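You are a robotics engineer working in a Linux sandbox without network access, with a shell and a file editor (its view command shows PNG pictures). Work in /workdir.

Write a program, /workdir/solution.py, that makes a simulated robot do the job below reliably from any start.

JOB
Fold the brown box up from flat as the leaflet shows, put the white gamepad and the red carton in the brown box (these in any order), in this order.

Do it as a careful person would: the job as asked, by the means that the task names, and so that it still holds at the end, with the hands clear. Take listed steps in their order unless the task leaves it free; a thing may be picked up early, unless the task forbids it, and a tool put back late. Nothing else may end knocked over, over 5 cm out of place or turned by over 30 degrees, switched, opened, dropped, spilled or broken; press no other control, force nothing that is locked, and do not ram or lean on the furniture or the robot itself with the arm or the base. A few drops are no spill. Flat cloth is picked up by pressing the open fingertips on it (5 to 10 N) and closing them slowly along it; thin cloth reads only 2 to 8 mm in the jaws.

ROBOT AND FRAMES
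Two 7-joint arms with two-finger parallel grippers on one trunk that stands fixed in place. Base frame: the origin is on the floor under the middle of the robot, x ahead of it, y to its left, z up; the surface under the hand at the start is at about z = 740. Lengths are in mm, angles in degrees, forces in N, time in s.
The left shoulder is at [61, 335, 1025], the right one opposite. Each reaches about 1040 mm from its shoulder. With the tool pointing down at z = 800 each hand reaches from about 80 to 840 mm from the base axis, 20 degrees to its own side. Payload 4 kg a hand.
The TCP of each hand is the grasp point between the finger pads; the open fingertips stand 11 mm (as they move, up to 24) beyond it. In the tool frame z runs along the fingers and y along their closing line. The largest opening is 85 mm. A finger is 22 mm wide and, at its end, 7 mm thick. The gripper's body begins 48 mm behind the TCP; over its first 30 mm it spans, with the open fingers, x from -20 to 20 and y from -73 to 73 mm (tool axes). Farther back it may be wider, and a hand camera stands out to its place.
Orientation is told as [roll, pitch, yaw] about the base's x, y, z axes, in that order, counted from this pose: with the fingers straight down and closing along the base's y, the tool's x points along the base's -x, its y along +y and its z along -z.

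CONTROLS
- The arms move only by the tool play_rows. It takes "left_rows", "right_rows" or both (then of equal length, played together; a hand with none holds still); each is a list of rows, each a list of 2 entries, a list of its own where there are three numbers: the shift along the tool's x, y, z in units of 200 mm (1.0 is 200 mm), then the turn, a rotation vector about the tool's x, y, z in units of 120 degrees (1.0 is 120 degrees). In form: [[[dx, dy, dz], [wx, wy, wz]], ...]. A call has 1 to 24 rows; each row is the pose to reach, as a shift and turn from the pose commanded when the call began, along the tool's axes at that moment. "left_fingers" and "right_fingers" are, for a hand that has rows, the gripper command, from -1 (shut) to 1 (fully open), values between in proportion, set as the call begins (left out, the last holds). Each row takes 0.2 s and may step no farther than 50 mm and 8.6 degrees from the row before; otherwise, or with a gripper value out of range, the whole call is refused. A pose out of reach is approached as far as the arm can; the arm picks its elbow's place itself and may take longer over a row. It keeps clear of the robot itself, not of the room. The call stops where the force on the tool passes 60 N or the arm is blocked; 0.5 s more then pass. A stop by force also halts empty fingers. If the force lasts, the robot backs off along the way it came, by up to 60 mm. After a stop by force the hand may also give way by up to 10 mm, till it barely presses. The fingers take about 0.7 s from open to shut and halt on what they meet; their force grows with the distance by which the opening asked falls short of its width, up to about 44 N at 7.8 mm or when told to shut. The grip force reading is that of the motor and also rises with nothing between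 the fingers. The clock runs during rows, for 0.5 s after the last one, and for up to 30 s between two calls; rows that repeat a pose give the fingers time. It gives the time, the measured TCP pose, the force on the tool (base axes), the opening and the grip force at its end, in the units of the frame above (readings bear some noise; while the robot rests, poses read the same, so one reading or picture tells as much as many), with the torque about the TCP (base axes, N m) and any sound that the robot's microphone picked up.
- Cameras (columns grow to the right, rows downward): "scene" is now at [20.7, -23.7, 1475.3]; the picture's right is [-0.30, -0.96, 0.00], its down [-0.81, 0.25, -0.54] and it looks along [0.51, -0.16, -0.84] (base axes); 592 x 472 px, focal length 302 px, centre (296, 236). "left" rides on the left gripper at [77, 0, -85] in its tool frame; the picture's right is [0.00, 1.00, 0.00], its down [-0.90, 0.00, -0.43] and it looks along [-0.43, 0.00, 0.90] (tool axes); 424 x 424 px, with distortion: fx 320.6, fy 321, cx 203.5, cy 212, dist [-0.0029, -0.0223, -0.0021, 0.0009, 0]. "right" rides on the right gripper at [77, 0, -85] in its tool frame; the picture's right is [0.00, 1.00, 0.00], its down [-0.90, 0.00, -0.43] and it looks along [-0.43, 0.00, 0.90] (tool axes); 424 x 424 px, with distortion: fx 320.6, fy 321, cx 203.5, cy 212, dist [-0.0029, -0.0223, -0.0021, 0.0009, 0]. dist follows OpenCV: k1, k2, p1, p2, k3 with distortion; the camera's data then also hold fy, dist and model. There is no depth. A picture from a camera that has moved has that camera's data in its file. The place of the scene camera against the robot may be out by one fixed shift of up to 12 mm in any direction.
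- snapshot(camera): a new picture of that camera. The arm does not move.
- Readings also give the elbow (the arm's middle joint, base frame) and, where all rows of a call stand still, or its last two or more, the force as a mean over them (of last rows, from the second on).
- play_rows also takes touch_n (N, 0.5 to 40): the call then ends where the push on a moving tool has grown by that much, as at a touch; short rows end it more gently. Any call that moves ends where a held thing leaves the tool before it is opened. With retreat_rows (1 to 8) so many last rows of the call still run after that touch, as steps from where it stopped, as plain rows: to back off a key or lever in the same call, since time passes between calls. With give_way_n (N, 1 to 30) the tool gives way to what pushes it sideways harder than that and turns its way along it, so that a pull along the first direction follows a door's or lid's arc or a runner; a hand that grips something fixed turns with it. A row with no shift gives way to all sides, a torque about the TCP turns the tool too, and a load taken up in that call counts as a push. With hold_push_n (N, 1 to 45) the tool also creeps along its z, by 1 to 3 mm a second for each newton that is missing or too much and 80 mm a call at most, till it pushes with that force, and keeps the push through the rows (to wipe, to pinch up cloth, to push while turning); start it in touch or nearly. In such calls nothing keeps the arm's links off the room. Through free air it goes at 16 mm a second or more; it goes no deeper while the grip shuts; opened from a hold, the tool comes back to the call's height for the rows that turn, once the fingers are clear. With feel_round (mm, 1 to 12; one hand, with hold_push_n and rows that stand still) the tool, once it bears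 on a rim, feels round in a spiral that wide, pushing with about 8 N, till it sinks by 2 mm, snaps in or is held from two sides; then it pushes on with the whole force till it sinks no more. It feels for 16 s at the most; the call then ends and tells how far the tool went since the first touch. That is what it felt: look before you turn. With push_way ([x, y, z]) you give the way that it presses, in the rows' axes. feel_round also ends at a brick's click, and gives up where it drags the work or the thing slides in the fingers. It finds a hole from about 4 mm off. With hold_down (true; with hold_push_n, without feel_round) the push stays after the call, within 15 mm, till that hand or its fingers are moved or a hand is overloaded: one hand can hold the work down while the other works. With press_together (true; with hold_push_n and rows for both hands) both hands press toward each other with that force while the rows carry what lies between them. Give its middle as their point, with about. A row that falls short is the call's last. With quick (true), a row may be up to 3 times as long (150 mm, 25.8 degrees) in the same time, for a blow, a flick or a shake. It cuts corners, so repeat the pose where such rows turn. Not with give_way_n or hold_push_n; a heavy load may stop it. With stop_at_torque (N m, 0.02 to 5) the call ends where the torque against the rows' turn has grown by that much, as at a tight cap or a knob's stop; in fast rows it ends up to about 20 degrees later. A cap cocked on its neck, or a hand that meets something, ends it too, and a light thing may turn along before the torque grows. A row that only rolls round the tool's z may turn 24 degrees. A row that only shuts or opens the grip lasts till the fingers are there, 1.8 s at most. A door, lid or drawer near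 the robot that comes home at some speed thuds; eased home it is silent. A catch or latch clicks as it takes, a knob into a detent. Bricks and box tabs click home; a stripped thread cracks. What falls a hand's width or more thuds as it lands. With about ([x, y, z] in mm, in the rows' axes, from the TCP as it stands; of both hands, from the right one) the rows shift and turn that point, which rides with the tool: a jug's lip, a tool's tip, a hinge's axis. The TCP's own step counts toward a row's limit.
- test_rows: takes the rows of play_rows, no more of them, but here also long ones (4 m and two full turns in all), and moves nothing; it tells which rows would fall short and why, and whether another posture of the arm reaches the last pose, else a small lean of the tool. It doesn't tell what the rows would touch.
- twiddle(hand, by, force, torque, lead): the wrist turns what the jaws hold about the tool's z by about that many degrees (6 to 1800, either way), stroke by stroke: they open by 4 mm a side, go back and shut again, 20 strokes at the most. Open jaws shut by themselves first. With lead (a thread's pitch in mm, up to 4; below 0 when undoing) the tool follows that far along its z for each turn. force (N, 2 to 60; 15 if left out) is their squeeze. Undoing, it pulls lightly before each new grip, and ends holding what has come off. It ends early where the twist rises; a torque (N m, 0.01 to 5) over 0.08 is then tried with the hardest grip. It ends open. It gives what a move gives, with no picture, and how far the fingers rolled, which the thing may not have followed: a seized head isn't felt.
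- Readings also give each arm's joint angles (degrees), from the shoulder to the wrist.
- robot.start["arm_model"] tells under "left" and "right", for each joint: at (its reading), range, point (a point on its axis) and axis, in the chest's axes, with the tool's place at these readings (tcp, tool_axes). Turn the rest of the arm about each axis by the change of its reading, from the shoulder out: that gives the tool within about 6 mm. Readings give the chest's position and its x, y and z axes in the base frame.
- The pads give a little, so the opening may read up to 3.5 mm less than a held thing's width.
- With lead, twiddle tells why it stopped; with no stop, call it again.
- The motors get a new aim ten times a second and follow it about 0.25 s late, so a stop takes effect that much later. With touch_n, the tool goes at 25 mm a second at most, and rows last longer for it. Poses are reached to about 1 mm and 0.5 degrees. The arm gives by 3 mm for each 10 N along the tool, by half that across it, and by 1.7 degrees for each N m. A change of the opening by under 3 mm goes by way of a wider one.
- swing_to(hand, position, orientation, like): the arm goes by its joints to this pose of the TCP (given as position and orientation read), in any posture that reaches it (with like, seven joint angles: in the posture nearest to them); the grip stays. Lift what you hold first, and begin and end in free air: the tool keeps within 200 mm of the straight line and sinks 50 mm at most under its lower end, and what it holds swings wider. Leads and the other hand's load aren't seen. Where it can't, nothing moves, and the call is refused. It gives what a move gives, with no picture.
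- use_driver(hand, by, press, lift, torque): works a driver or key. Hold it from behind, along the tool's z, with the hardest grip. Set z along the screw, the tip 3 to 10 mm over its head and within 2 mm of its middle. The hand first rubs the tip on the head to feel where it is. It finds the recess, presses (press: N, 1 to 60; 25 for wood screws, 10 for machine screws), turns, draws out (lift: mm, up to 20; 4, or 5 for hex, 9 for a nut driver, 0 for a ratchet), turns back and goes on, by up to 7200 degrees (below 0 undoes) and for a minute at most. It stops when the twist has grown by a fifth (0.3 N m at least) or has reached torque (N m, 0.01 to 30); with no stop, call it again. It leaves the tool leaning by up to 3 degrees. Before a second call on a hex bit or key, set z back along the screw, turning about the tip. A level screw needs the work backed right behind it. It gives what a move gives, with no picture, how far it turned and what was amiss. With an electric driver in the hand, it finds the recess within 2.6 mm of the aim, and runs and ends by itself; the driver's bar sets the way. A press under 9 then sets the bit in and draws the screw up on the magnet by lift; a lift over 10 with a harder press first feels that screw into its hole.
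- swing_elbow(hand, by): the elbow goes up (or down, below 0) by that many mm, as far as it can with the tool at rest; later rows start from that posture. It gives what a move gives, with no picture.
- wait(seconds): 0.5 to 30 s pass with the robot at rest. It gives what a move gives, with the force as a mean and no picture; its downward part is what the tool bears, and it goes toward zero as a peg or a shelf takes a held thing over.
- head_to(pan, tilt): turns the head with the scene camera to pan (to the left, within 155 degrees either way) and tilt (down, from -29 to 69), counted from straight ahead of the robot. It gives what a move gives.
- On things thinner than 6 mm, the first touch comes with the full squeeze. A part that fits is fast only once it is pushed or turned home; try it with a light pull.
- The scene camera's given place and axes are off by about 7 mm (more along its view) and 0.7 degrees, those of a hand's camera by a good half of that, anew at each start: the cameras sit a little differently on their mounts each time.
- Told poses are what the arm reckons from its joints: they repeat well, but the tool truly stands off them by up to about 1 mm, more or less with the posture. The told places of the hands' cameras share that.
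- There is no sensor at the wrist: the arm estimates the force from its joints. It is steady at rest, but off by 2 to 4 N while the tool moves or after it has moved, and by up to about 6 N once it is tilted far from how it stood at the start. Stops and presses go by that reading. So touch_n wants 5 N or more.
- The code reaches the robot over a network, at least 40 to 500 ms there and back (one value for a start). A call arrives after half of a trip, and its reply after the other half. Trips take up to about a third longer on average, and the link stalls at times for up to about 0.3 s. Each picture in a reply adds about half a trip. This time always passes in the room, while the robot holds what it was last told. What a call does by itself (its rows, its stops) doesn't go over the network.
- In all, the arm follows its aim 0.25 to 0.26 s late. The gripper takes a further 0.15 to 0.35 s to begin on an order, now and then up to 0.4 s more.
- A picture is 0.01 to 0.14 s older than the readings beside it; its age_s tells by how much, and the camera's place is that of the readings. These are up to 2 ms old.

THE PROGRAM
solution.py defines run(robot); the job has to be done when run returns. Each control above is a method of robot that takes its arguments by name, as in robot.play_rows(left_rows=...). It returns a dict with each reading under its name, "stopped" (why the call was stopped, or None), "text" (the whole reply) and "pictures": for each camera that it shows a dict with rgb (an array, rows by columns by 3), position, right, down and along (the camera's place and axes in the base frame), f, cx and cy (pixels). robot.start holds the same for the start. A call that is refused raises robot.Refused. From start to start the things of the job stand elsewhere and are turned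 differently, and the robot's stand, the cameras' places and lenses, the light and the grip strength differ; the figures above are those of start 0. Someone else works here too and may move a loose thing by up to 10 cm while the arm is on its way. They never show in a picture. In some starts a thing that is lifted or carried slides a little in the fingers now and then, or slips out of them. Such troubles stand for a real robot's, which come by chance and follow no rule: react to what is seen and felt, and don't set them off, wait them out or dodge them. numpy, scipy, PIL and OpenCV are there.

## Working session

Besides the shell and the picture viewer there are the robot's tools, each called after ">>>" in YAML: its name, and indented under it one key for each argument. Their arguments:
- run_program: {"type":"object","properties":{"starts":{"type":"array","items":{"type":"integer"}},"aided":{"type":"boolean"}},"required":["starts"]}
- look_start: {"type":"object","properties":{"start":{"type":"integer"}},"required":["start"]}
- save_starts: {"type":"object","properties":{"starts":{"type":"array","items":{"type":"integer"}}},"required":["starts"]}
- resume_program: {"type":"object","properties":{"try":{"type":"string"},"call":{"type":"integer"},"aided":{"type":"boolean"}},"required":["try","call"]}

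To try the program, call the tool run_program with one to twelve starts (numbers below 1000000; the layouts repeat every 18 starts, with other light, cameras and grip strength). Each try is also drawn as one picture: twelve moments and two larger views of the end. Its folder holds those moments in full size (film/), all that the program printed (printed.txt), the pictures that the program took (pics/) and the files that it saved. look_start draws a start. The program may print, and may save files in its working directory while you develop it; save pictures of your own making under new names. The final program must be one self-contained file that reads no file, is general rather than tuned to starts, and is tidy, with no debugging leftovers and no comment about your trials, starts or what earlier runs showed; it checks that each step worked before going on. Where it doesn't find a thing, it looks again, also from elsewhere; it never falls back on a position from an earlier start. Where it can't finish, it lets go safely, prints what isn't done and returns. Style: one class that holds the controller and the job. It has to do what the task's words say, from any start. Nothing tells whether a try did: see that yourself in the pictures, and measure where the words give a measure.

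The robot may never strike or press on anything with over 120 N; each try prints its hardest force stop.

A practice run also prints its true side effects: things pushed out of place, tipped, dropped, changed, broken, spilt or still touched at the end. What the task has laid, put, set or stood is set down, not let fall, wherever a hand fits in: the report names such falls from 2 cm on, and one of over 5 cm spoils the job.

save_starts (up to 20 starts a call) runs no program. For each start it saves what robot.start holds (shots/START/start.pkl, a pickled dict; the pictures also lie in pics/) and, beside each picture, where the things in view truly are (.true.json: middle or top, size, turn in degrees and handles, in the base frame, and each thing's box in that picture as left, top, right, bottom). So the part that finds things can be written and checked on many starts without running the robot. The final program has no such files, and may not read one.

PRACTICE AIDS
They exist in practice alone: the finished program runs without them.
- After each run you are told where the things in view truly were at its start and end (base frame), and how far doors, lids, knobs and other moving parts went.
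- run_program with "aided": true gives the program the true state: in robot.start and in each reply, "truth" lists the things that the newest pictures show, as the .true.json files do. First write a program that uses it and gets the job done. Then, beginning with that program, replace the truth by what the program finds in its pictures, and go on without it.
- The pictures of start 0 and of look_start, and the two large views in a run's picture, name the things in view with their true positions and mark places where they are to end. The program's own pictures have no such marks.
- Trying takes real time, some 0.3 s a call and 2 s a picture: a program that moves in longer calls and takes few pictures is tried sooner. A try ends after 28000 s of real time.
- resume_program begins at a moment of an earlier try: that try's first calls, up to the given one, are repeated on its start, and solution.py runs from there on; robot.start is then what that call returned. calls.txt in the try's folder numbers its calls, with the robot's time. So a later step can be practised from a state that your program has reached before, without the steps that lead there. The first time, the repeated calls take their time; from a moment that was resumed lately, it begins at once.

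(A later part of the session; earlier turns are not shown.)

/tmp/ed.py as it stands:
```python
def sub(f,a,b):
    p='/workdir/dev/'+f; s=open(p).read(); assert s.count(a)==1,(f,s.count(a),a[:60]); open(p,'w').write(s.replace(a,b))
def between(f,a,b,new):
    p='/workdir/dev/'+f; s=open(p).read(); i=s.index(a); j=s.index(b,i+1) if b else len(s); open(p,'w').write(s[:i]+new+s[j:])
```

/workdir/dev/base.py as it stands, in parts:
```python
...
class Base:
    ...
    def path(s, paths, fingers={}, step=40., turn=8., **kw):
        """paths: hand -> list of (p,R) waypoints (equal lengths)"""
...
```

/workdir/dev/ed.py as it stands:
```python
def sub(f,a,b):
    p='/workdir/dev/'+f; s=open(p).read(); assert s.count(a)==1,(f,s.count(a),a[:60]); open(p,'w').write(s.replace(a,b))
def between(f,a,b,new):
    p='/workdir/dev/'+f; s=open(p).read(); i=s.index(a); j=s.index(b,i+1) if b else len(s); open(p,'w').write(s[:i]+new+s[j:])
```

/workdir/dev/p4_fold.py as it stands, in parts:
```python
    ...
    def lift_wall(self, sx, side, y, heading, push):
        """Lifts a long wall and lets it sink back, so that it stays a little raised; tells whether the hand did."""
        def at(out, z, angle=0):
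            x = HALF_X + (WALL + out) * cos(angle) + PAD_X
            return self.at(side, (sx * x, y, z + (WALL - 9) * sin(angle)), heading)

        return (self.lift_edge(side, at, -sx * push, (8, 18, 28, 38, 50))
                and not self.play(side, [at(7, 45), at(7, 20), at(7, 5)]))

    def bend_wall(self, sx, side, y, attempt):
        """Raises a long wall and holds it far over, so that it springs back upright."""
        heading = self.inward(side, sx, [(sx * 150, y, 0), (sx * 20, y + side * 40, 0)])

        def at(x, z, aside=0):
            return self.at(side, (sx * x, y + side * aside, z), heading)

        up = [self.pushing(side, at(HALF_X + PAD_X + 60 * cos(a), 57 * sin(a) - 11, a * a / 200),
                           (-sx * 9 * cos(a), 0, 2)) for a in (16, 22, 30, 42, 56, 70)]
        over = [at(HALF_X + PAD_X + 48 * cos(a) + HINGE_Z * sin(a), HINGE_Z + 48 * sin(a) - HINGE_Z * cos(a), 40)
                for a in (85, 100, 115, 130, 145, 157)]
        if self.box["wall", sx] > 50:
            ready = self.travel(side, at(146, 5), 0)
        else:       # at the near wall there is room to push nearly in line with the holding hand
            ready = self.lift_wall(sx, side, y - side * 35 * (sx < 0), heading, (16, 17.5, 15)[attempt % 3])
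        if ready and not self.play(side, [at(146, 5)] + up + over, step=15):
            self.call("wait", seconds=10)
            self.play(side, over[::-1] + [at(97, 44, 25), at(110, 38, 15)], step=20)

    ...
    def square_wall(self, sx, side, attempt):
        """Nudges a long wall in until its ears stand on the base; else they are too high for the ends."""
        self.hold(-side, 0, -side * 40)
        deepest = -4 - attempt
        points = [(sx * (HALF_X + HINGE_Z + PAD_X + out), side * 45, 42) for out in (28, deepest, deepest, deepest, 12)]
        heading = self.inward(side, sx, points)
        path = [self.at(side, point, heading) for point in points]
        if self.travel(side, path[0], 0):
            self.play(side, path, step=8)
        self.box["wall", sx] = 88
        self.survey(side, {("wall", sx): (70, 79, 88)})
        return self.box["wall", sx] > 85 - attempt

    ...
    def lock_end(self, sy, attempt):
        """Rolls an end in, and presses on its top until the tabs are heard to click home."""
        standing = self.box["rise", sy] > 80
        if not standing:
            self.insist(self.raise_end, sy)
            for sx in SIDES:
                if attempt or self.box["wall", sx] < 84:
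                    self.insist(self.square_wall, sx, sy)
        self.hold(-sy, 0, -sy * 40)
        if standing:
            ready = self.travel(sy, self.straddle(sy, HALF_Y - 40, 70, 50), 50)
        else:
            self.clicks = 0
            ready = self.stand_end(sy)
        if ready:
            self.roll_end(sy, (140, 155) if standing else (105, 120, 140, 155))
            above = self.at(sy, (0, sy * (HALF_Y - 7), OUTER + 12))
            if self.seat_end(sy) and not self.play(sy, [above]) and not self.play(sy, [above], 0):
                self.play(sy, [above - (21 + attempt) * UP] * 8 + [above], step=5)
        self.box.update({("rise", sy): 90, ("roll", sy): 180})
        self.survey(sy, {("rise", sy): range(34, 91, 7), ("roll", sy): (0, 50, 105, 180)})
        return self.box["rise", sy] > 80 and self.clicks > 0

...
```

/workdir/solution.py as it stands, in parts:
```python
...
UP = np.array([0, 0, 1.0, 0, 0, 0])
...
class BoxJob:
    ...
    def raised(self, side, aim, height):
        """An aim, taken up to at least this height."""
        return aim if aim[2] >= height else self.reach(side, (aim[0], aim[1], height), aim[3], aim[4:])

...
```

```bash
cd /workdir; python3 - <<'E'
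import sys; sys.path.insert(0,'dev')
from ed import *
sub('p4_fold.py','(16, 17.5, 15)[attempt % 3]','(14, 16, 12)[attempt % 3]')
sub('p4_fold.py','-sx * push, (8, 18, 28, 38, 50))','-sx * push, (*range(2, 25, 2), 27, 30, 33, 36, 40, 45, 50))')
sub('p4_fold.py','"""Lifts a long wall and lets it sink back, so that it stays a little raised; tells whether the hand did."""','"""Lifts a long wall, slowly lest the base come along, and lets it sink back: it stays a little raised."""')
sub('p4_fold.py','deepest = -4 - attempt','deepest = -4 - min(attempt, 4)')
sub('p4_fold.py','(21 + attempt) * UP','(21 + min(attempt, 5)) * UP')
E
dev/mk.sh < dev/run_fold.py && echo built; grep -n "range(2, 25\|14, 16, 12\|min(attempt" solution.py
```

```text
built
667:        return (self.lift_edge(side, at, -sx * push, (*range(2, 25, 2), 27, 30, 33, 36, 40, 45, 50))
684:            ready = self.lift_wall(sx, side, y - side * 35 * (sx < 0), heading, (14, 16, 12)[attempt % 3])
719:        deepest = -4 - min(attempt, 4)
826:                self.play(sy, [above - (21 + min(attempt, 5)) * UP] * 8 + [above], step=5)
```

>>> run_program:
  starts: [74,78,79,82,83,84,85,87,88,81,86,77]
  aided: true

```text
start 74: the program ran to its end; ended at 769 s after 271 calls; force stops 1, the hardest at 60 N; side effects: none; picture: runs/043_start74/film.png
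truly, at the start (base frame, mm): brown box middle [434.0, -15.0, 741.0], turned -87.0 degrees; white gamepad middle [491.0, -409.0, 752.0], turned -12.0 degrees; brown box inside top [438.0, -14.0, 743.0], turned -87.0 degrees; red carton middle [642.0, -335.0, 755.0], turned -66.0 degrees; brown box left outer wall middle [427.0, 125.0, 741.0], turned to 0.0 degrees (shut 90.0, open 0.0); brown box left back ear middle [524.0, 125.0, 741.0], turned to 0.0 degrees (shut 90.0, open 0.0); brown box back wall middle [532.0, -10.0, 741.0], turned to 0.0 degrees (shut 90.0, open 0.0); brown box left wall top middle [425.0, 160.0, 741.0], turned to 0.0 degrees (shut 90.0, open 0.0); brown box left front ear middle [331.0, 115.0, 741.0], turned to 0.0 degrees (shut 90.0, open 0.0); brown box front wall middle [336.0, -20.0, 741.0], turned to 0.0 degrees (shut 90.0, open 0.0); brown box left inner wall middle [424.0, 194.0, 741.0], turned to 0.0 degrees (shut 90.0, open 0.0); brown box right outer wall middle [441.0, -154.0, 741.0], turned to 0.0 degrees (shut 90.0, open 0.0); brown box right back ear middle [538.0, -144.0, 741.0], turned to 0.0 degrees (shut 90.0, open 0.0); red tube cap middle [405.0, 291.0, 750.0], turned 90.0 degrees; brown box right front ear middle [344.0, -154.0, 741.0], turned to 0.0 degrees (shut 90.0, open 0.0); brown box right inner wall middle [445.0, -224.0, 741.0], turned to 0.0 degrees (shut 90.0, open 0.0)
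truly, at the end (base frame, mm): brown box middle [435.0, -16.0, 741.0], turned -88.0 degrees; white gamepad middle [433.0, 7.0, 755.0], turned -88.0 degrees; brown box inside top [439.0, -15.0, 743.0], turned -88.0 degrees; red carton middle [436.0, -87.0, 758.0], turned 2.0 degrees; swab tube middle [405.0, 354.0, 780.0], turned -90.0 degrees; red tube cap middle [405.0, 291.0, 750.0], turned 90.0 degrees; brown box right wall top middle [439.0, -121.0, 804.0], turned to 92.9 degrees (shut 90.0, open 0.0); blue spray cap middle [405.0, 417.0, 753.0], turned 90.0 degrees; dusting brush middle [405.0, 480.0, 777.0], turned -90.0 degrees; brown box left wall top middle [431.0, 90.0, 804.0], turned to 92.9 degrees (shut 90.0, open 0.0); brown box right outer wall middle [439.0, -124.0, 773.0], turned to 89.6 degrees (shut 90.0, open 0.0); black tray middle [570.0, 425.0, 754.0], turned -90.0 degrees; brown box right inner wall middle [439.0, -117.0, 773.0], turned to 86.4 degrees (shut 90.0, open 0.0); brown box right front ear middle [403.0, -122.0, 772.0], turned to 89.6 degrees (shut 90.0, open 0.0); brown box right back ear middle [477.0, -119.0, 773.0], turned to 89.6 degrees (shut 90.0, open 0.0); brown box left outer wall middle [431.0, 93.0, 773.0], turned to 89.6 degrees (shut 90.0, open 0.0)
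truly, parts that move: brown box left outer wall turns from 90 (shut) to 0 (open) degrees: 0 at the start, 0 to 90.5 on the way, 89.6 at the end; brown box left back ear turns from 90 (shut) to 0 (open) degrees: 0 at the start, -27.9 to 159.8 on the way, 89.6 at the end; brown box back wall turns from 90 (shut) to 0 (open) degrees: 0 at the start, 0 to 146.9 on the way, 87.2 at the end; brown box left wall top turns from 90 (shut) to 0 (open) degrees: 0 at the start, -0.1 to 98.8 on the way, 92.9 at the end; brown box left front ear turns from 90 (shut) to 0 (open) degrees: 0 at the start, -45.2 to 160.7 on the way, 89.6 at the end; brown box front wall turns from 90 (shut) to 0 (open) degrees: 0 at the start, 0 to 151.2 on the way, 90.4 at the end; brown box left inner wall turns from 90 (shut) to 0 (open) degrees: 0 at the start, 0 to 109.9 on the way, 86.4 at the end; brown box right outer wall turns from 90 (shut) to 0 (open) degrees: 0 at the start, 0 to 90.5 on the way, 89.6 at the end
True ['white gamepad', 'red carton']

start 78: the program ran to its end; ended at 634 s after 245 calls; force stops 0; side effects: none; picture: runs/043_start78/film.png
truly, at the start (base frame, mm): brown box middle [513.0, -55.0, 741.0], turned -94.0 degrees; white gamepad middle [534.0, -390.0, 752.0], turned -77.0 degrees; brown box inside top [517.0, -55.0, 743.0], turned -94.0 degrees; red carton middle [372.0, -284.0, 755.0], turned 61.0 degrees; brown box left front ear middle [427.0, 87.0, 741.0], turned to 0.0 degrees (shut 90.0, open 0.0); brown box left outer wall middle [524.0, 85.0, 741.0], turned to 0.0 degrees (shut 90.0, open 0.0); brown box left wall top middle [526.0, 120.0, 741.0], turned to 0.0 degrees (shut 90.0, open 0.0); brown box left inner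 wall middle [529.0, 154.0, 741.0], turned to 0.0 degrees (shut 90.0, open 0.0); brown box front wall middle [415.0, -48.0, 741.0], turned to 0.0 degrees (shut 90.0, open 0.0); brown box left back ear middle [620.0, 72.0, 741.0], turned to 0.0 degrees (shut 90.0, open 0.0); red tube cap middle [405.0, 291.0, 750.0], turned 90.0 degrees; brown box right front ear middle [407.0, -182.0, 741.0], turned to 0.0 degrees (shut 90.0, open 0.0); brown box back wall middle [611.0, -62.0, 741.0], turned to 0.0 degrees (shut 90.0, open 0.0); brown box right inner wall middle [498.0, -263.0, 741.0], turned to 0.0 degrees (shut 90.0, open 0.0); brown box right wall top middle [500.0, -229.0, 741.0], turned to 0.0 degrees (shut 90.0, open 0.0); swab tube middle [405.0, 354.0, 780.0], turned -90.0 degrees
truly, at the end (base frame, mm): brown box middle [518.0, -55.0, 741.0], turned -96.0 degrees; white gamepad middle [518.0, -34.0, 755.0], turned -96.0 degrees; brown box inside top [522.0, -56.0, 743.0], turned -96.0 degrees; red carton middle [508.0, -128.0, 758.0], turned -6.0 degrees; swab tube middle [405.0, 354.0, 780.0], turned -90.0 degrees; brown box right wall top middle [507.0, -160.0, 804.0], turned to 93.4 degrees (shut 90.0, open 0.0); red tube cap middle [405.0, 291.0, 750.0], turned 90.0 degrees; blue spray cap middle [405.0, 417.0, 753.0], turned 90.0 degrees; brown box right outer wall middle [507.0, -163.0, 773.0], turned to 89.6 degrees (shut 90.0, open 0.0); dusting brush middle [405.0, 480.0, 777.0], turned -90.0 degrees; brown box right inner wall middle [508.0, -156.0, 773.0], turned to 86.0 degrees (shut 90.0, open 0.0); black tray middle [570.0, 425.0, 754.0], turned -90.0 degrees; pocket spray middle [405.0, 543.0, 783.0], turned -90.0 degrees; brown box left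 wall top middle [528.0, 49.0, 804.0], turned to 92.6 degrees (shut 90.0, open 0.0); brown box front wall middle [451.0, -49.0, 773.0], turned to 89.6 degrees (shut 90.0, open 0.0); brown box left outer wall middle [528.0, 53.0, 773.0], turned to 89.6 degrees (shut 90.0, open 0.0)
truly, parts that move: brown box left front ear turns from 90 (shut) to 0 (open) degrees: 0 at the start, -42.5 to 162.7 on the way, 89.6 at the end; brown box left outer wall turns from 90 (shut) to 0 (open) degrees: 0 at the start, 0 to 90.4 on the way, 89.6 at the end; brown box left wall top turns from 90 (shut) to 0 (open) degrees: 0 at the start, 0 to 99.1 on the way, 92.6 at the end; brown box left inner wall turns from 90 (shut) to 0 (open) degrees: 0 at the start, -0.1 to 111.4 on the way, 86.7 at the end; brown box front wall turns from 90 (shut) to 0 (open) degrees: 0 at the start, 0 to 150.5 on the way, 89.6 at the end; brown box left back ear turns from 90 (shut) to 0 (open) degrees: 0 at the start, -26.8 to 159.2 on the way, 89.6 at the end; brown box right front ear turns from 90 (shut) to 0 (open) degrees: 0 at the start, -42.5 to 162 on the way, 89.6 at the end; brown box back wall turns from 90 (shut) to 0 (open) degrees: 0 at the start, 0 to 146.1 on the way, 86.8 at the end
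True ['white gamepad', 'red carton']

start 79: the program ran to its end; ended at 619 s after 237 calls; force stops 0; side effects: none; picture: runs/043_start79/film.png
truly, at the start (base frame, mm): brown box middle [529.0, -48.0, 741.0], turned 88.0 degrees; white gamepad middle [458.0, -380.0, 752.0], turned 139.0 degrees; brown box inside top [525.0, -48.0, 743.0], turned 88.0 degrees; red carton middle [585.0, -379.0, 755.0], turned 45.0 degrees; brown box left back ear middle [427.0, -179.0, 741.0], turned to 0.0 degrees (shut 90.0, open 0.0); brown box left inner wall middle [520.0, -257.0, 741.0], turned to 0.0 degrees (shut 90.0, open 0.0); brown box right outer wall middle [534.0, 91.0, 741.0], turned to 0.0 degrees (shut 90.0, open 0.0); brown box front wall middle [627.0, -52.0, 741.0], turned to 0.0 degrees (shut 90.0, open 0.0); brown box left wall top middle [522.0, -223.0, 741.0], turned to 0.0 degrees (shut 90.0, open 0.0); brown box back wall middle [431.0, -45.0, 741.0], turned to 0.0 degrees (shut 90.0, open 0.0); brown box right front ear middle [631.0, 83.0, 741.0], turned to 0.0 degrees (shut 90.0, open 0.0); brown box right wall top middle [536.0, 126.0, 741.0], turned to 0.0 degrees (shut 90.0, open 0.0); card box leaflet middle [801.0, -50.0, 873.0], turned -76.0 degrees; brown box right back ear middle [437.0, 90.0, 741.0], turned to 0.0 degrees (shut 90.0, open 0.0); brown box left outer wall middle [523.0, -188.0, 741.0], turned to 0.0 degrees (shut 90.0, open 0.0); brown box right inner wall middle [537.0, 161.0, 741.0], turned to 0.0 degrees (shut 90.0, open 0.0)
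truly, at the end (base frame, mm): brown box middle [531.0, -49.0, 741.0], turned 88.0 degrees; white gamepad middle [531.0, -27.0, 755.0], turned 89.0 degrees; brown box inside top [527.0, -48.0, 743.0], turned 88.0 degrees; red carton middle [527.0, -121.0, 758.0], turned -2.0 degrees; swab tube middle [405.0, 354.0, 780.0], turned -90.0 degrees; red tube cap middle [405.0, 291.0, 750.0], turned 90.0 degrees; brown box left wall top middle [527.0, -154.0, 804.0], turned to 91.1 degrees (shut 90.0, open 0.0); blue spray cap middle [405.0, 417.0, 753.0], turned 90.0 degrees; brown box left back ear middle [490.0, -152.0, 772.0], turned to 89.6 degrees (shut 90.0, open 0.0); dusting brush middle [405.0, 480.0, 777.0], turned -90.0 degrees; brown box left outer wall middle [527.0, -157.0, 773.0], turned to 89.5 degrees (shut 90.0, open 0.0); brown box left inner wall middle [527.0, -150.0, 773.0], turned to 88.2 degrees (shut 90.0, open 0.0); black tray middle [570.0, 425.0, 754.0], turned -90.0 degrees; pocket spray middle [405.0, 543.0, 783.0], turned -90.0 degrees; brown box right wall top middle [534.0, 57.0, 804.0], turned to 93.4 degrees (shut 90.0, open 0.0); brown box back wall middle [464.0, -46.0, 773.0], turned to 89.3 degrees (shut 90.0, open 0.0)
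truly, parts that move: brown box left back ear turns from 90 (shut) to 0 (open) degrees: 0 at the start, -40.5 to 160.9 on the way, 89.6 at the end; brown box left inner wall turns from 90 (shut) to 0 (open) degrees: 0 at the start, 0 to 109 on the way, 88.2 at the end; brown box right outer wall turns from 90 (shut) to 0 (open) degrees: 0 at the start, 0 to 90.4 on the way, 89.6 at the end; brown box front wall turns from 90 (shut) to 0 (open) degrees: 0 at the start, 0 to 145.5 on the way, 86.6 at the end; brown box left wall top turns from 90 (shut) to 0 (open) degrees: 0 at the start, 0 to 98.8 on the way, 91.1 at the end; brown box back wall turns from 90 (shut) to 0 (open) degrees: 0 at the start, 0 to 150 on the way, 89.3 at the end; brown box right front ear turns from 90 (shut) to 0 (open) degrees: 0 at the start, -25.3 to 158.4 on the way, 89.6 at the end; brown box right wall top turns from 90 (shut) to 0 (open) degrees: 0 at the start, 0 to 99.4 on the way, 93.4 at the end
True ['white gamepad', 'red carton']

start 82: the program ran to its end; ended at 602 s after 241 calls; force stops 0; side effects: none; picture: runs/043_start82/film.png
truly, at the start (base frame, mm): brown box middle [415.0, -93.0, 741.0], turned -98.0 degrees; white gamepad middle [368.0, -397.0, 752.0], turned 67.0 degrees; brown box inside top [419.0, -93.0, 743.0], turned -98.0 degrees; red carton middle [564.0, -289.0, 755.0], turned -141.0 degrees; brown box left front ear middle [338.0, 55.0, 741.0], turned to 0.0 degrees (shut 90.0, open 0.0); brown box front wall middle [318.0, -79.0, 741.0], turned to 0.0 degrees (shut 90.0, open 0.0); brown box left outer wall middle [435.0, 46.0, 741.0], turned to 0.0 degrees (shut 90.0, open 0.0); brown box left wall top middle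 [440.0, 80.0, 741.0], turned to 0.0 degrees (shut 90.0, open 0.0); brown box left inner wall middle [445.0, 114.0, 741.0], turned to 0.0 degrees (shut 90.0, open 0.0); brown box left back ear middle [530.0, 27.0, 741.0], turned to 0.0 degrees (shut 90.0, open 0.0); brown box back wall middle [512.0, -107.0, 741.0], turned to 0.0 degrees (shut 90.0, open 0.0); brown box right front ear middle [300.0, -212.0, 741.0], turned to 0.0 degrees (shut 90.0, open 0.0); brown box right outer wall middle [395.0, -231.0, 741.0], turned to 0.0 degrees (shut 90.0, open 0.0); brown box right inner wall middle [385.0, -300.0, 741.0], turned to 0.0 degrees (shut 90.0, open 0.0); brown box right wall top middle [390.0, -266.0, 741.0], turned to 0.0 degrees (shut 90.0, open 0.0); brown box right back ear middle [492.0, -240.0, 741.0], turned to 0.0 degrees (shut 90.0, open 0.0)
truly, at the end (base frame, mm): brown box middle [415.0, -95.0, 741.0], turned -100.0 degrees; white gamepad middle [418.0, -74.0, 755.0], turned 81.0 degrees; brown box inside top [419.0, -96.0, 743.0], turned -100.0 degrees; red carton middle [402.0, -166.0, 758.0], turned 171.0 degrees; brown box right wall top middle [398.0, -199.0, 804.0], turned to 93.6 degrees (shut 90.0, open 0.0); brown box right back ear middle [435.0, -205.0, 773.0], turned to 89.6 degrees (shut 90.0, open 0.0); brown box right outer wall middle [397.0, -202.0, 773.0], turned to 89.6 degrees (shut 90.0, open 0.0); brown box right inner wall middle [398.0, -195.0, 773.0], turned to 85.7 degrees (shut 90.0, open 0.0); black tray middle [470.0, 375.0, 754.0], turned -90.0 degrees; swab tube middle [305.0, 304.0, 780.0], turned -90.0 degrees; brown box right front ear middle [361.0, -193.0, 772.0], turned to 89.6 degrees (shut 90.0, open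 0.0); blue spray cap middle [305.0, 367.0, 753.0], turned 90.0 degrees; dusting brush middle [305.0, 430.0, 777.0], turned -90.0 degrees; red tube cap middle [305.0, 241.0, 750.0], turned 90.0 degrees; brown box back wall middle [482.0, -106.0, 773.0], turned to 87.6 degrees (shut 90.0, open 0.0); pocket spray middle [305.0, 493.0, 783.0], turned -90.0 degrees
truly, parts that move: brown box left front ear turns from 90 (shut) to 0 (open) degrees: 0 at the start, -41.8 to 161.4 on the way, 89.6 at the end; brown box front wall turns from 90 (shut) to 0 (open) degrees: 0 at the start, 0 to 150.3 on the way, 89.6 at the end; brown box left outer wall turns from 90 (shut) to 0 (open) degrees: 0 at the start, 0 to 90.4 on the way, 89.6 at the end; brown box left wall top turns from 90 (shut) to 0 (open) degrees: 0 at the start, 0 to 98.6 on the way, 93.2 at the end; brown box left inner wall turns from 90 (shut) to 0 (open) degrees: 0 at the start, 0 to 110.6 on the way, 86.2 at the end; brown box left back ear turns from 90 (shut) to 0 (open) degrees: 0 at the start, -27.9 to 158.8 on the way, 89.6 at the end; brown box back wall turns from 90 (shut) to 0 (open) degrees: 0 at the start, 0 to 147.1 on the way, 87.6 at the end; brown box right front ear turns from 90 (shut) to 0 (open) degrees: 0 at the start, -41.8 to 160.9 on the way, 89.6 at the end
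True ['white gamepad', 'red carton']

start 83: the program ran to its end; ended at 545 s after 238 calls; force stops 0; side effects: none; picture: runs/043_start83/film.png
truly, at the start (base frame, mm): brown box middle [614.0, -88.0, 741.0], turned -100.0 degrees; white gamepad middle [493.0, -481.0, 752.0], turned 165.0 degrees; brown box inside top [618.0, -89.0, 743.0], turned -100.0 degrees; red carton middle [623.0, -443.0, 755.0], turned -127.0 degrees; pocket spray middle [455.0, 443.0, 783.0], turned -90.0 degrees; dusting brush middle [455.0, 380.0, 777.0], turned -90.0 degrees; blue spray cap middle [455.0, 317.0, 753.0], turned 90.0 degrees; swab tube middle [455.0, 254.0, 780.0], turned -90.0 degrees; black tray middle [620.0, 325.0, 754.0], turned -90.0 degrees; brown box right front ear middle [495.0, -203.0, 741.0], turned to 0.0 degrees (shut 90.0, open 0.0); red tube cap middle [455.0, 191.0, 750.0], turned 90.0 degrees; brown box right inner wall middle [576.0, -294.0, 741.0], turned to 0.0 degrees (shut 90.0, open 0.0); brown box right wall top middle [582.0, -260.0, 741.0], turned to 0.0 degrees (shut 90.0, open 0.0); brown box right outer wall middle [589.0, -226.0, 741.0], turned to 0.0 degrees (shut 90.0, open 0.0); care kit leaflet middle [869.0, 315.0, 873.0], turned -90.0 degrees
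truly, at the end (base frame, mm): brown box middle [611.0, -87.0, 741.0], turned -100.0 degrees; white gamepad middle [614.0, -65.0, 755.0], turned 80.0 degrees; brown box inside top [615.0, -88.0, 743.0], turned -100.0 degrees; red carton middle [597.0, -158.0, 758.0], turned 170.0 degrees; swab tube middle [455.0, 254.0, 780.0], turned -90.0 degrees; dusting brush middle [455.0, 380.0, 777.0], turned -90.0 degrees; blue spray cap middle [455.0, 317.0, 753.0], turned 90.0 degrees; pocket spray middle [455.0, 443.0, 783.0], turned -90.0 degrees; brown box right wall top middle [594.0, -191.0, 804.0], turned to 93.9 degrees (shut 90.0, open 0.0); red tube cap middle [455.0, 191.0, 750.0], turned 90.0 degrees; brown box right front ear middle [557.0, -184.0, 773.0], turned to 89.6 degrees (shut 90.0, open 0.0); brown box right outer wall middle [593.0, -194.0, 773.0], turned to 89.6 degrees (shut 90.0, open 0.0); brown box right inner wall middle [594.0, -187.0, 773.0], turned to 85.5 degrees (shut 90.0, open 0.0); black tray middle [620.0, 325.0, 754.0], turned -90.0 degrees; brown box right back ear middle [632.0, -197.0, 773.0], turned to 89.6 degrees (shut 90.0, open 0.0); brown box front wall middle [545.0, -76.0, 773.0], turned to 88.3 degrees (shut 90.0, open 0.0)
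truly, parts that move: brown box right front ear turns from 90 (shut) to 0 (open) degrees: 0 at the start, -33 to 162.2 on the way, 89.6 at the end; brown box right inner wall turns from 90 (shut) to 0 (open) degrees: 0 at the start, 0 to 109.1 on the way, 85.5 at the end; brown box right wall top turns from 90 (shut) to 0 (open) degrees: 0 at the start, 0 to 99.6 on the way, 93.9 at the end; brown box right outer wall turns from 90 (shut) to 0 (open) degrees: 0 at the start, 0 to 90.4 on the way, 89.6 at the end; brown box left front ear turns from 90 (shut) to 0 (open) degrees: 0 at the start, -33 to 159.8 on the way, 89.6 at the end; brown box left inner wall turns from 90 (shut) to 0 (open) degrees: 0 at the start, 0 to 109.6 on the way, 92.6 at the end; brown box left wall top turns from 90 (shut) to 0 (open) degrees: 0 at the start, 0 to 98.5 on the way, 86.7 at the end; brown box left outer wall turns from 90 (shut) to 0 (open) degrees: 0 at the start, 0 to 90.4 on the way, 89.5 at the end
True ['white gamepad', 'red carton']

start 84: the program ran to its end; ended at 597 s after 211 calls; force stops 1, the hardest at 60 N; side effects: none; picture: runs/043_start84/film.png
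truly, at the start (base frame, mm): brown box middle [480.0, 6.0, 741.0], turned 142.0 degrees; white gamepad middle [447.0, -415.0, 752.0], turned -28.0 degrees; brown box inside top [478.0, 3.0, 743.0], turned 142.0 degrees; red carton middle [468.0, -308.0, 755.0], turned -79.0 degrees; brown box right back ear middle [315.0, 13.0, 741.0], turned to 0.0 degrees (shut 90.0, open 0.0); brown box right outer wall middle [370.0, 92.0, 741.0], turned to 0.0 degrees (shut 90.0, open 0.0); brown box left back ear middle [527.0, -153.0, 741.0], turned to 0.0 degrees (shut 90.0, open 0.0); brown box back wall middle [420.0, -71.0, 741.0], turned to 0.0 degrees (shut 90.0, open 0.0); brown box right wall top middle [342.0, 113.0, 741.0], turned to 0.0 degrees (shut 90.0, open 0.0); brown box right inner wall middle [315.0, 135.0, 741.0], turned to 0.0 degrees (shut 90.0, open 0.0); brown box right front ear middle [433.0, 165.0, 741.0], turned to 0.0 degrees (shut 90.0, open 0.0); brown box front wall middle [541.0, 83.0, 741.0], turned to 0.0 degrees (shut 90.0, open 0.0); brown box left outer wall middle [591.0, -80.0, 741.0], turned to 0.0 degrees (shut 90.0, open 0.0); brown box left wall top middle [618.0, -101.0, 741.0], turned to 0.0 degrees (shut 90.0, open 0.0); brown box left inner wall middle [645.0, -123.0, 741.0], turned to 0.0 degrees (shut 90.0, open 0.0); red tube cap middle [405.0, 291.0, 750.0], turned 90.0 degrees
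truly, at the end (base frame, mm): brown box middle [482.0, 8.0, 741.0], turned 143.0 degrees; white gamepad middle [447.0, -415.0, 752.0], turned -28.0 degrees; brown box inside top [480.0, 5.0, 743.0], turned 143.0 degrees; red carton middle [468.0, -308.0, 755.0], turned -79.0 degrees; swab tube middle [405.0, 354.0, 780.0], turned -90.0 degrees; red tube cap middle [405.0, 291.0, 750.0], turned 90.0 degrees; blue spray cap middle [405.0, 417.0, 753.0], turned 90.0 degrees; dusting brush middle [405.0, 480.0, 777.0], turned -90.0 degrees; black tray middle [570.0, 425.0, 754.0], turned -90.0 degrees; brown box right front ear middle [420.0, 100.0, 772.0], turned to 89.9 degrees (shut 90.0, open 0.0); pocket spray middle [405.0, 543.0, 783.0], turned -90.0 degrees; brown box left back ear middle [545.0, -85.0, 772.0], turned to 89.6 degrees (shut 90.0, open 0.0); brown box left wall top middle [567.0, -55.0, 805.0], turned to 85.9 degrees (shut 90.0, open 0.0); brown box right inner wall middle [314.0, 133.0, 742.0], turned to 0.1 degrees (shut 90.0, open 0.0); brown box right wall top middle [342.0, 112.0, 742.0], turned to -0.1 degrees (shut 90.0, open 0.0); brown box front wall middle [522.0, 61.0, 773.0], turned to 89.9 degrees (shut 90.0, open 0.0)
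truly, parts that move: brown box right back ear turns from 90 (shut) to 0 (open) degrees: 0 at the start, -36.9 to 163.1 on the way, 93.7 at the end; brown box right outer wall turns from 90 (shut) to 0 (open) degrees: 0 at the start, 0 to 0.1 on the way, 0 at the end; brown box left back ear turns from 90 (shut) to 0 (open) degrees: 0 at the start, -36.9 to 162.2 on the way, 89.6 at the end; brown box back wall turns from 90 (shut) to 0 (open) degrees: 0 at the start, 0 to 149.1 on the way, 88.9 at the end; brown box right wall top turns from 90 (shut) to 0 (open) degrees: 0 at the start, -0.1 to 0.2 on the way, -0.1 at the end; brown box right inner wall turns from 90 (shut) to 0 (open) degrees: 0 at the start, 0 to 0.1 on the way, 0.1 at the end; brown box right front ear turns from 90 (shut) to 0 (open) degrees: 0 at the start, -43.7 to 156.4 on the way, 89.9 at the end; brown box front wall turns from 90 (shut) to 0 (open) degrees: 0 at the start, 0 to 150.8 on the way, 89.9 at the end
False []

start 85: the program ran to its end; ended at 711 s after 269 calls; force stops 1, the hardest at 60 N; side effects: none; picture: runs/043_start85/film.png
truly, at the start (base frame, mm): brown box middle [355.0, -5.0, 741.0], turned -54.0 degrees; white gamepad middle [533.0, -343.0, 752.0], turned -149.0 degrees; brown box inside top [358.0, -2.0, 743.0], turned -54.0 degrees; red carton middle [288.0, -321.0, 755.0], turned -147.0 degrees; brown box back wall middle [434.0, 53.0, 741.0], turned to 0.0 degrees (shut 90.0, open 0.0); brown box front wall middle [275.0, -62.0, 741.0], turned to 0.0 degrees (shut 90.0, open 0.0); brown box right outer wall middle [437.0, -118.0, 741.0], turned to 0.0 degrees (shut 90.0, open 0.0); brown box right back ear middle [512.0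, -57.0, 741.0], turned to 0.0 degrees (shut 90.0, open 0.0); brown box left outer wall middle [273.0, 109.0, 741.0], turned to 0.0 degrees (shut 90.0, open 0.0); brown box right inner wall middle [477.0, -174.0, 741.0], turned to 0.0 degrees (shut 90.0, open 0.0); brown box left back ear middle [354.0, 161.0, 741.0], turned to 0.0 degrees (shut 90.0, open 0.0); brown box right wall top middle [457.0, -146.0, 741.0], turned to 0.0 degrees (shut 90.0, open 0.0); brown box right front ear middle [355.0, -171.0, 741.0], turned to 0.0 degrees (shut 90.0, open 0.0); brown box left wall top middle [252.0, 137.0, 741.0], turned to 0.0 degrees (shut 90.0, open 0.0); brown box left front ear middle [197.0, 48.0, 741.0], turned to 0.0 degrees (shut 90.0, open 0.0); brown box left inner wall middle [232.0, 165.0, 741.0], turned to 0.0 degrees (shut 90.0, open 0.0)
truly, at the end (base frame, mm): brown box middle [360.0, -2.0, 741.0], turned -53.0 degrees; white gamepad middle [348.0, 14.0, 755.0], turned 127.0 degrees; brown box inside top [363.0, 1.0, 743.0], turned -53.0 degrees; red carton middle [404.0, -60.0, 758.0], turned -143.0 degrees; swab tube middle [305.0, 354.0, 780.0], turned -90.0 degrees; black tray middle [470.0, 425.0, 754.0], turned -90.0 degrees; red tube cap middle [305.0, 291.0, 750.0], turned 90.0 degrees; brown box right wall top middle [424.0, -86.0, 804.0], turned to 93.4 degrees (shut 90.0, open 0.0); blue spray cap middle [305.0, 417.0, 753.0], turned 90.0 degrees; dusting brush middle [305.0, 480.0, 777.0], turned -90.0 degrees; brown box right outer wall middle [426.0, -88.0, 773.0], turned to 89.6 degrees (shut 90.0, open 0.0); brown box right inner wall middle [421.0, -83.0, 773.0], turned to 85.9 degrees (shut 90.0, open 0.0); brown box left wall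 top middle [296.0, 82.0, 804.0], turned to 93.6 degrees (shut 90.0, open 0.0); care kit leaflet middle [719.0, 415.0, 873.0], turned -90.0 degrees; pocket spray middle [305.0, 543.0, 783.0], turned -90.0 degrees; brown box left outer wall middle [294.0, 85.0, 773.0], turned to 89.6 degrees (shut 90.0, open 0.0)
truly, parts that move: brown box back wall turns from 90 (shut) to 0 (open) degrees: 0 at the start, 0 to 149.9 on the way, 89.3 at the end; brown box front wall turns from 90 (shut) to 0 (open) degrees: 0 at the start, 0 to 150.9 on the way, 89.9 at the end; brown box right outer wall turns from 90 (shut) to 0 (open) degrees: 0 at the start, 0 to 90.4 on the way, 89.6 at the end; brown box right back ear turns from 90 (shut) to 0 (open) degrees: 0 at the start, -40.5 to 159.2 on the way, 89.6 at the end; brown box left outer wall turns from 90 (shut) to 0 (open) degrees: 0 at the start, 0 to 90.4 on the way, 89.6 at the end; brown box right inner wall turns from 90 (shut) to 0 (open) degrees: 0 at the start, 0 to 110.6 on the way, 85.9 at the end; brown box left back ear turns from 90 (shut) to 0 (open) degrees: 0 at the start, -40.5 to 160.6 on the way, 89.6 at the end; brown box right wall top turns from 90 (shut) to 0 (open) degrees: 0 at the start, -0.1 to 99.8 on the way, 93.4 at the end
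True ['white gamepad', 'red carton']

start 87: the program ran to its end; ended at 605 s after 241 calls; force stops 0; side effects: none; picture: runs/043_start87/film.png
truly, at the start (base frame, mm): brown box middle [576.0, -56.0, 741.0], turned -129.0 degrees; white gamepad middle [632.0, -408.0, 752.0], turned -125.0 degrees; brown box inside top [579.0, -58.0, 743.0], turned -129.0 degrees; red carton middle [702.0, -245.0, 755.0], turned 85.0 degrees; pocket spray middle [455.0, 493.0, 783.0], turned -90.0 degrees; dusting brush middle [455.0, 430.0, 777.0], turned -90.0 degrees; blue spray cap middle [455.0, 367.0, 753.0], turned 90.0 degrees; brown box right inner wall middle [444.0, -218.0, 741.0], turned to 0.0 degrees (shut 90.0, open 0.0); brown box right back ear middle [566.0, -221.0, 741.0], turned to 0.0 degrees (shut 90.0, open 0.0); brown box right wall top middle [466.0, -191.0, 741.0], turned to 0.0 degrees (shut 90.0, open 0.0); swab tube middle [455.0, 304.0, 780.0], turned -90.0 degrees; brown box right outer wall middle [487.0, -164.0, 741.0], turned to 0.0 degrees (shut 90.0, open 0.0); black tray middle [620.0, 375.0, 754.0], turned -90.0 degrees; brown box right front ear middle [416.0, -99.0, 741.0], turned to 0.0 degrees (shut 90.0, open 0.0); red tube cap middle [455.0, 241.0, 750.0], turned 90.0 degrees; brown box back wall middle [652.0, -117.0, 741.0], turned to 0.0 degrees (shut 90.0, open 0.0)
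truly, at the end (base frame, mm): brown box middle [575.0, -55.0, 741.0], turned -129.0 degrees; white gamepad middle [586.0, -40.0, 755.0], turned -129.0 degrees; brown box inside top [578.0, -58.0, 743.0], turned -129.0 degrees; red carton middle [527.0, -110.0, 758.0], turned 140.0 degrees; swab tube middle [455.0, 304.0, 780.0], turned -90.0 degrees; blue spray cap middle [455.0, 367.0, 753.0], turned 90.0 degrees; dusting brush middle [455.0, 430.0, 777.0], turned -90.0 degrees; red tube cap middle [455.0, 241.0, 750.0], turned 90.0 degrees; brown box right wall top middle [508.0, -137.0, 804.0], turned to 93.2 degrees (shut 90.0, open 0.0); brown box right back ear middle [538.0, -161.0, 773.0], turned to 89.6 degrees (shut 90.0, open 0.0); pocket spray middle [455.0, 493.0, 783.0], turned -90.0 degrees; brown box right outer wall middle [506.0, -140.0, 773.0], turned to 89.6 degrees (shut 90.0, open 0.0); brown box right inner wall middle [511.0, -134.0, 773.0], turned to 86.2 degrees (shut 90.0, open 0.0); black tray middle [620.0, 375.0, 754.0], turned -90.0 degrees; brown box back wall middle [627.0, -98.0, 773.0], turned to 87.4 degrees (shut 90.0, open 0.0); brown box front wall middle [523.0, -13.0, 773.0], turned to 89.2 degrees (shut 90.0, open 0.0)
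truly, parts that move: brown box right inner wall turns from 90 (shut) to 0 (open) degrees: 0 at the start, 0 to 109.4 on the way, 86.2 at the end; brown box right back ear turns from 90 (shut) to 0 (open) degrees: 0 at the start, -27.9 to 157.8 on the way, 89.6 at the end; brown box right wall top turns from 90 (shut) to 0 (open) degrees: 0 at the start, 0 to 98.8 on the way, 93.2 at the end; brown box right outer wall turns from 90 (shut) to 0 (open) degrees: 0 at the start, 0 to 90.4 on the way, 89.6 at the end; brown box right front ear turns from 90 (shut) to 0 (open) degrees: 0 at the start, -39.3 to 162.4 on the way, 89.6 at the end; brown box back wall turns from 90 (shut) to 0 (open) degrees: 0 at the start, 0 to 147 on the way, 87.4 at the end; brown box left front ear turns from 90 (shut) to 0 (open) degrees: 0 at the start, -39.3 to 161.5 on the way, 89.6 at the end; brown box front wall turns from 90 (shut) to 0 (open) degrees: 0 at the start, 0 to 149.7 on the way, 89.2 at the end
True ['white gamepad', 'red carton']

start 88: the program ran to its end; ended at 646 s after 242 calls; force stops 0; side effects: none; picture: runs/043_start88/film.png
truly, at the start (base frame, mm): brown box middle [459.0, -66.0, 741.0], turned -108.0 degrees; white gamepad middle [443.0, -351.0, 752.0], turned -21.0 degrees; brown box inside top [463.0, -67.0, 743.0], turned -108.0 degrees; red carton middle [596.0, -336.0, 755.0], turned 15.0 degrees; brown box right inner wall middle [394.0, -264.0, 741.0], turned to 0.0 degrees (shut 90.0, open 0.0); brown box right wall top middle [405.0, -232.0, 741.0], turned to 0.0 degrees (shut 90.0, open 0.0); brown box right outer wall middle [416.0, -199.0, 741.0], turned to 0.0 degrees (shut 90.0, open 0.0); brown box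 right back ear middle [509.0, -224.0, 741.0], turned to 0.0 degrees (shut 90.0, open 0.0); brown box front wall middle [366.0, -35.0, 741.0], turned to 0.0 degrees (shut 90.0, open 0.0); brown box left front ear middle [410.0, 93.0, 741.0], turned to 0.0 degrees (shut 90.0, open 0.0); brown box right front ear middle [325.0, -164.0, 741.0], turned to 0.0 degrees (shut 90.0, open 0.0); brown box left outer wall middle [503.0, 67.0, 741.0], turned to 0.0 degrees (shut 90.0, open 0.0); brown box left wall top middle [514.0, 100.0, 741.0], turned to 0.0 degrees (shut 90.0, open 0.0); brown box left inner wall middle [525.0, 133.0, 741.0], turned to 0.0 degrees (shut 90.0, open 0.0); brown box back wall middle [553.0, -97.0, 741.0], turned to 0.0 degrees (shut 90.0, open 0.0); brown box left back ear middle [594.0, 32.0, 741.0], turned to 0.0 degrees (shut 90.0, open 0.0)
truly, at the end (base frame, mm): brown box middle [460.0, -66.0, 741.0], turned -109.0 degrees; white gamepad middle [467.0, -43.0, 755.0], turned -109.0 degrees; brown box inside top [464.0, -67.0, 743.0], turned -109.0 degrees; red carton middle [437.0, -131.0, 758.0], turned -19.0 degrees; brown box right wall top middle [426.0, -165.0, 804.0], turned to 93.7 degrees (shut 90.0, open 0.0); swab tube middle [355.0, 354.0, 780.0], turned -90.0 degrees; brown box right back ear middle [462.0, -178.0, 773.0], turned to 89.6 degrees (shut 90.0, open 0.0); red tube cap middle [355.0, 291.0, 750.0], turned 90.0 degrees; brown box right outer wall middle [425.0, -168.0, 773.0], turned to 89.6 degrees (shut 90.0, open 0.0); brown box right inner wall middle [427.0, -162.0, 773.0], turned to 85.7 degrees (shut 90.0, open 0.0); black tray middle [520.0, 425.0, 754.0], turned -90.0 degrees; brown box right front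 ear middle [391.0, -153.0, 771.0], turned to 89.6 degrees (shut 90.0, open 0.0); blue spray cap middle [355.0, 417.0, 753.0], turned 90.0 degrees; dusting brush middle [355.0, 480.0, 777.0], turned -90.0 degrees; brown box back wall middle [525.0, -88.0, 773.0], turned to 86.9 degrees (shut 90.0, open 0.0); pocket spray middle [355.0, 543.0, 783.0], turned -90.0 degrees
truly, parts that move: brown box right inner wall turns from 90 (shut) to 0 (open) degrees: 0 at the start, -0.1 to 111.3 on the way, 85.7 at the end; brown box right wall top turns from 90 (shut) to 0 (open) degrees: 0 at the start, 0 to 99.3 on the way, 93.7 at the end; brown box right outer wall turns from 90 (shut) to 0 (open) degrees: 0 at the start, 0 to 90.5 on the way, 89.6 at the end; brown box right back ear turns from 90 (shut) to 0 (open) degrees: 0 at the start, -27.9 to 159.7 on the way, 89.6 at the end; brown box front wall turns from 90 (shut) to 0 (open) degrees: 0 at the start, 0 to 151.8 on the way, 90.7 at the end; brown box left front ear turns from 90 (shut) to 0 (open) degrees: 0 at the start, -47.5 to 161.6 on the way, 89.6 at the end; brown box right front ear turns from 90 (shut) to 0 (open) degrees: 0 at the start, -47.5 to 162.3 on the way, 89.6 at the end; brown box left outer wall turns from 90 (shut) to 0 (open) degrees: 0 at the start, 0 to 90.4 on the way, 89.6 at the end
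True ['white gamepad', 'red carton']

start 81: the program ran to its end; ended at 584 s after 250 calls; force stops 0; side effects: none; picture: runs/043_start81/film.png
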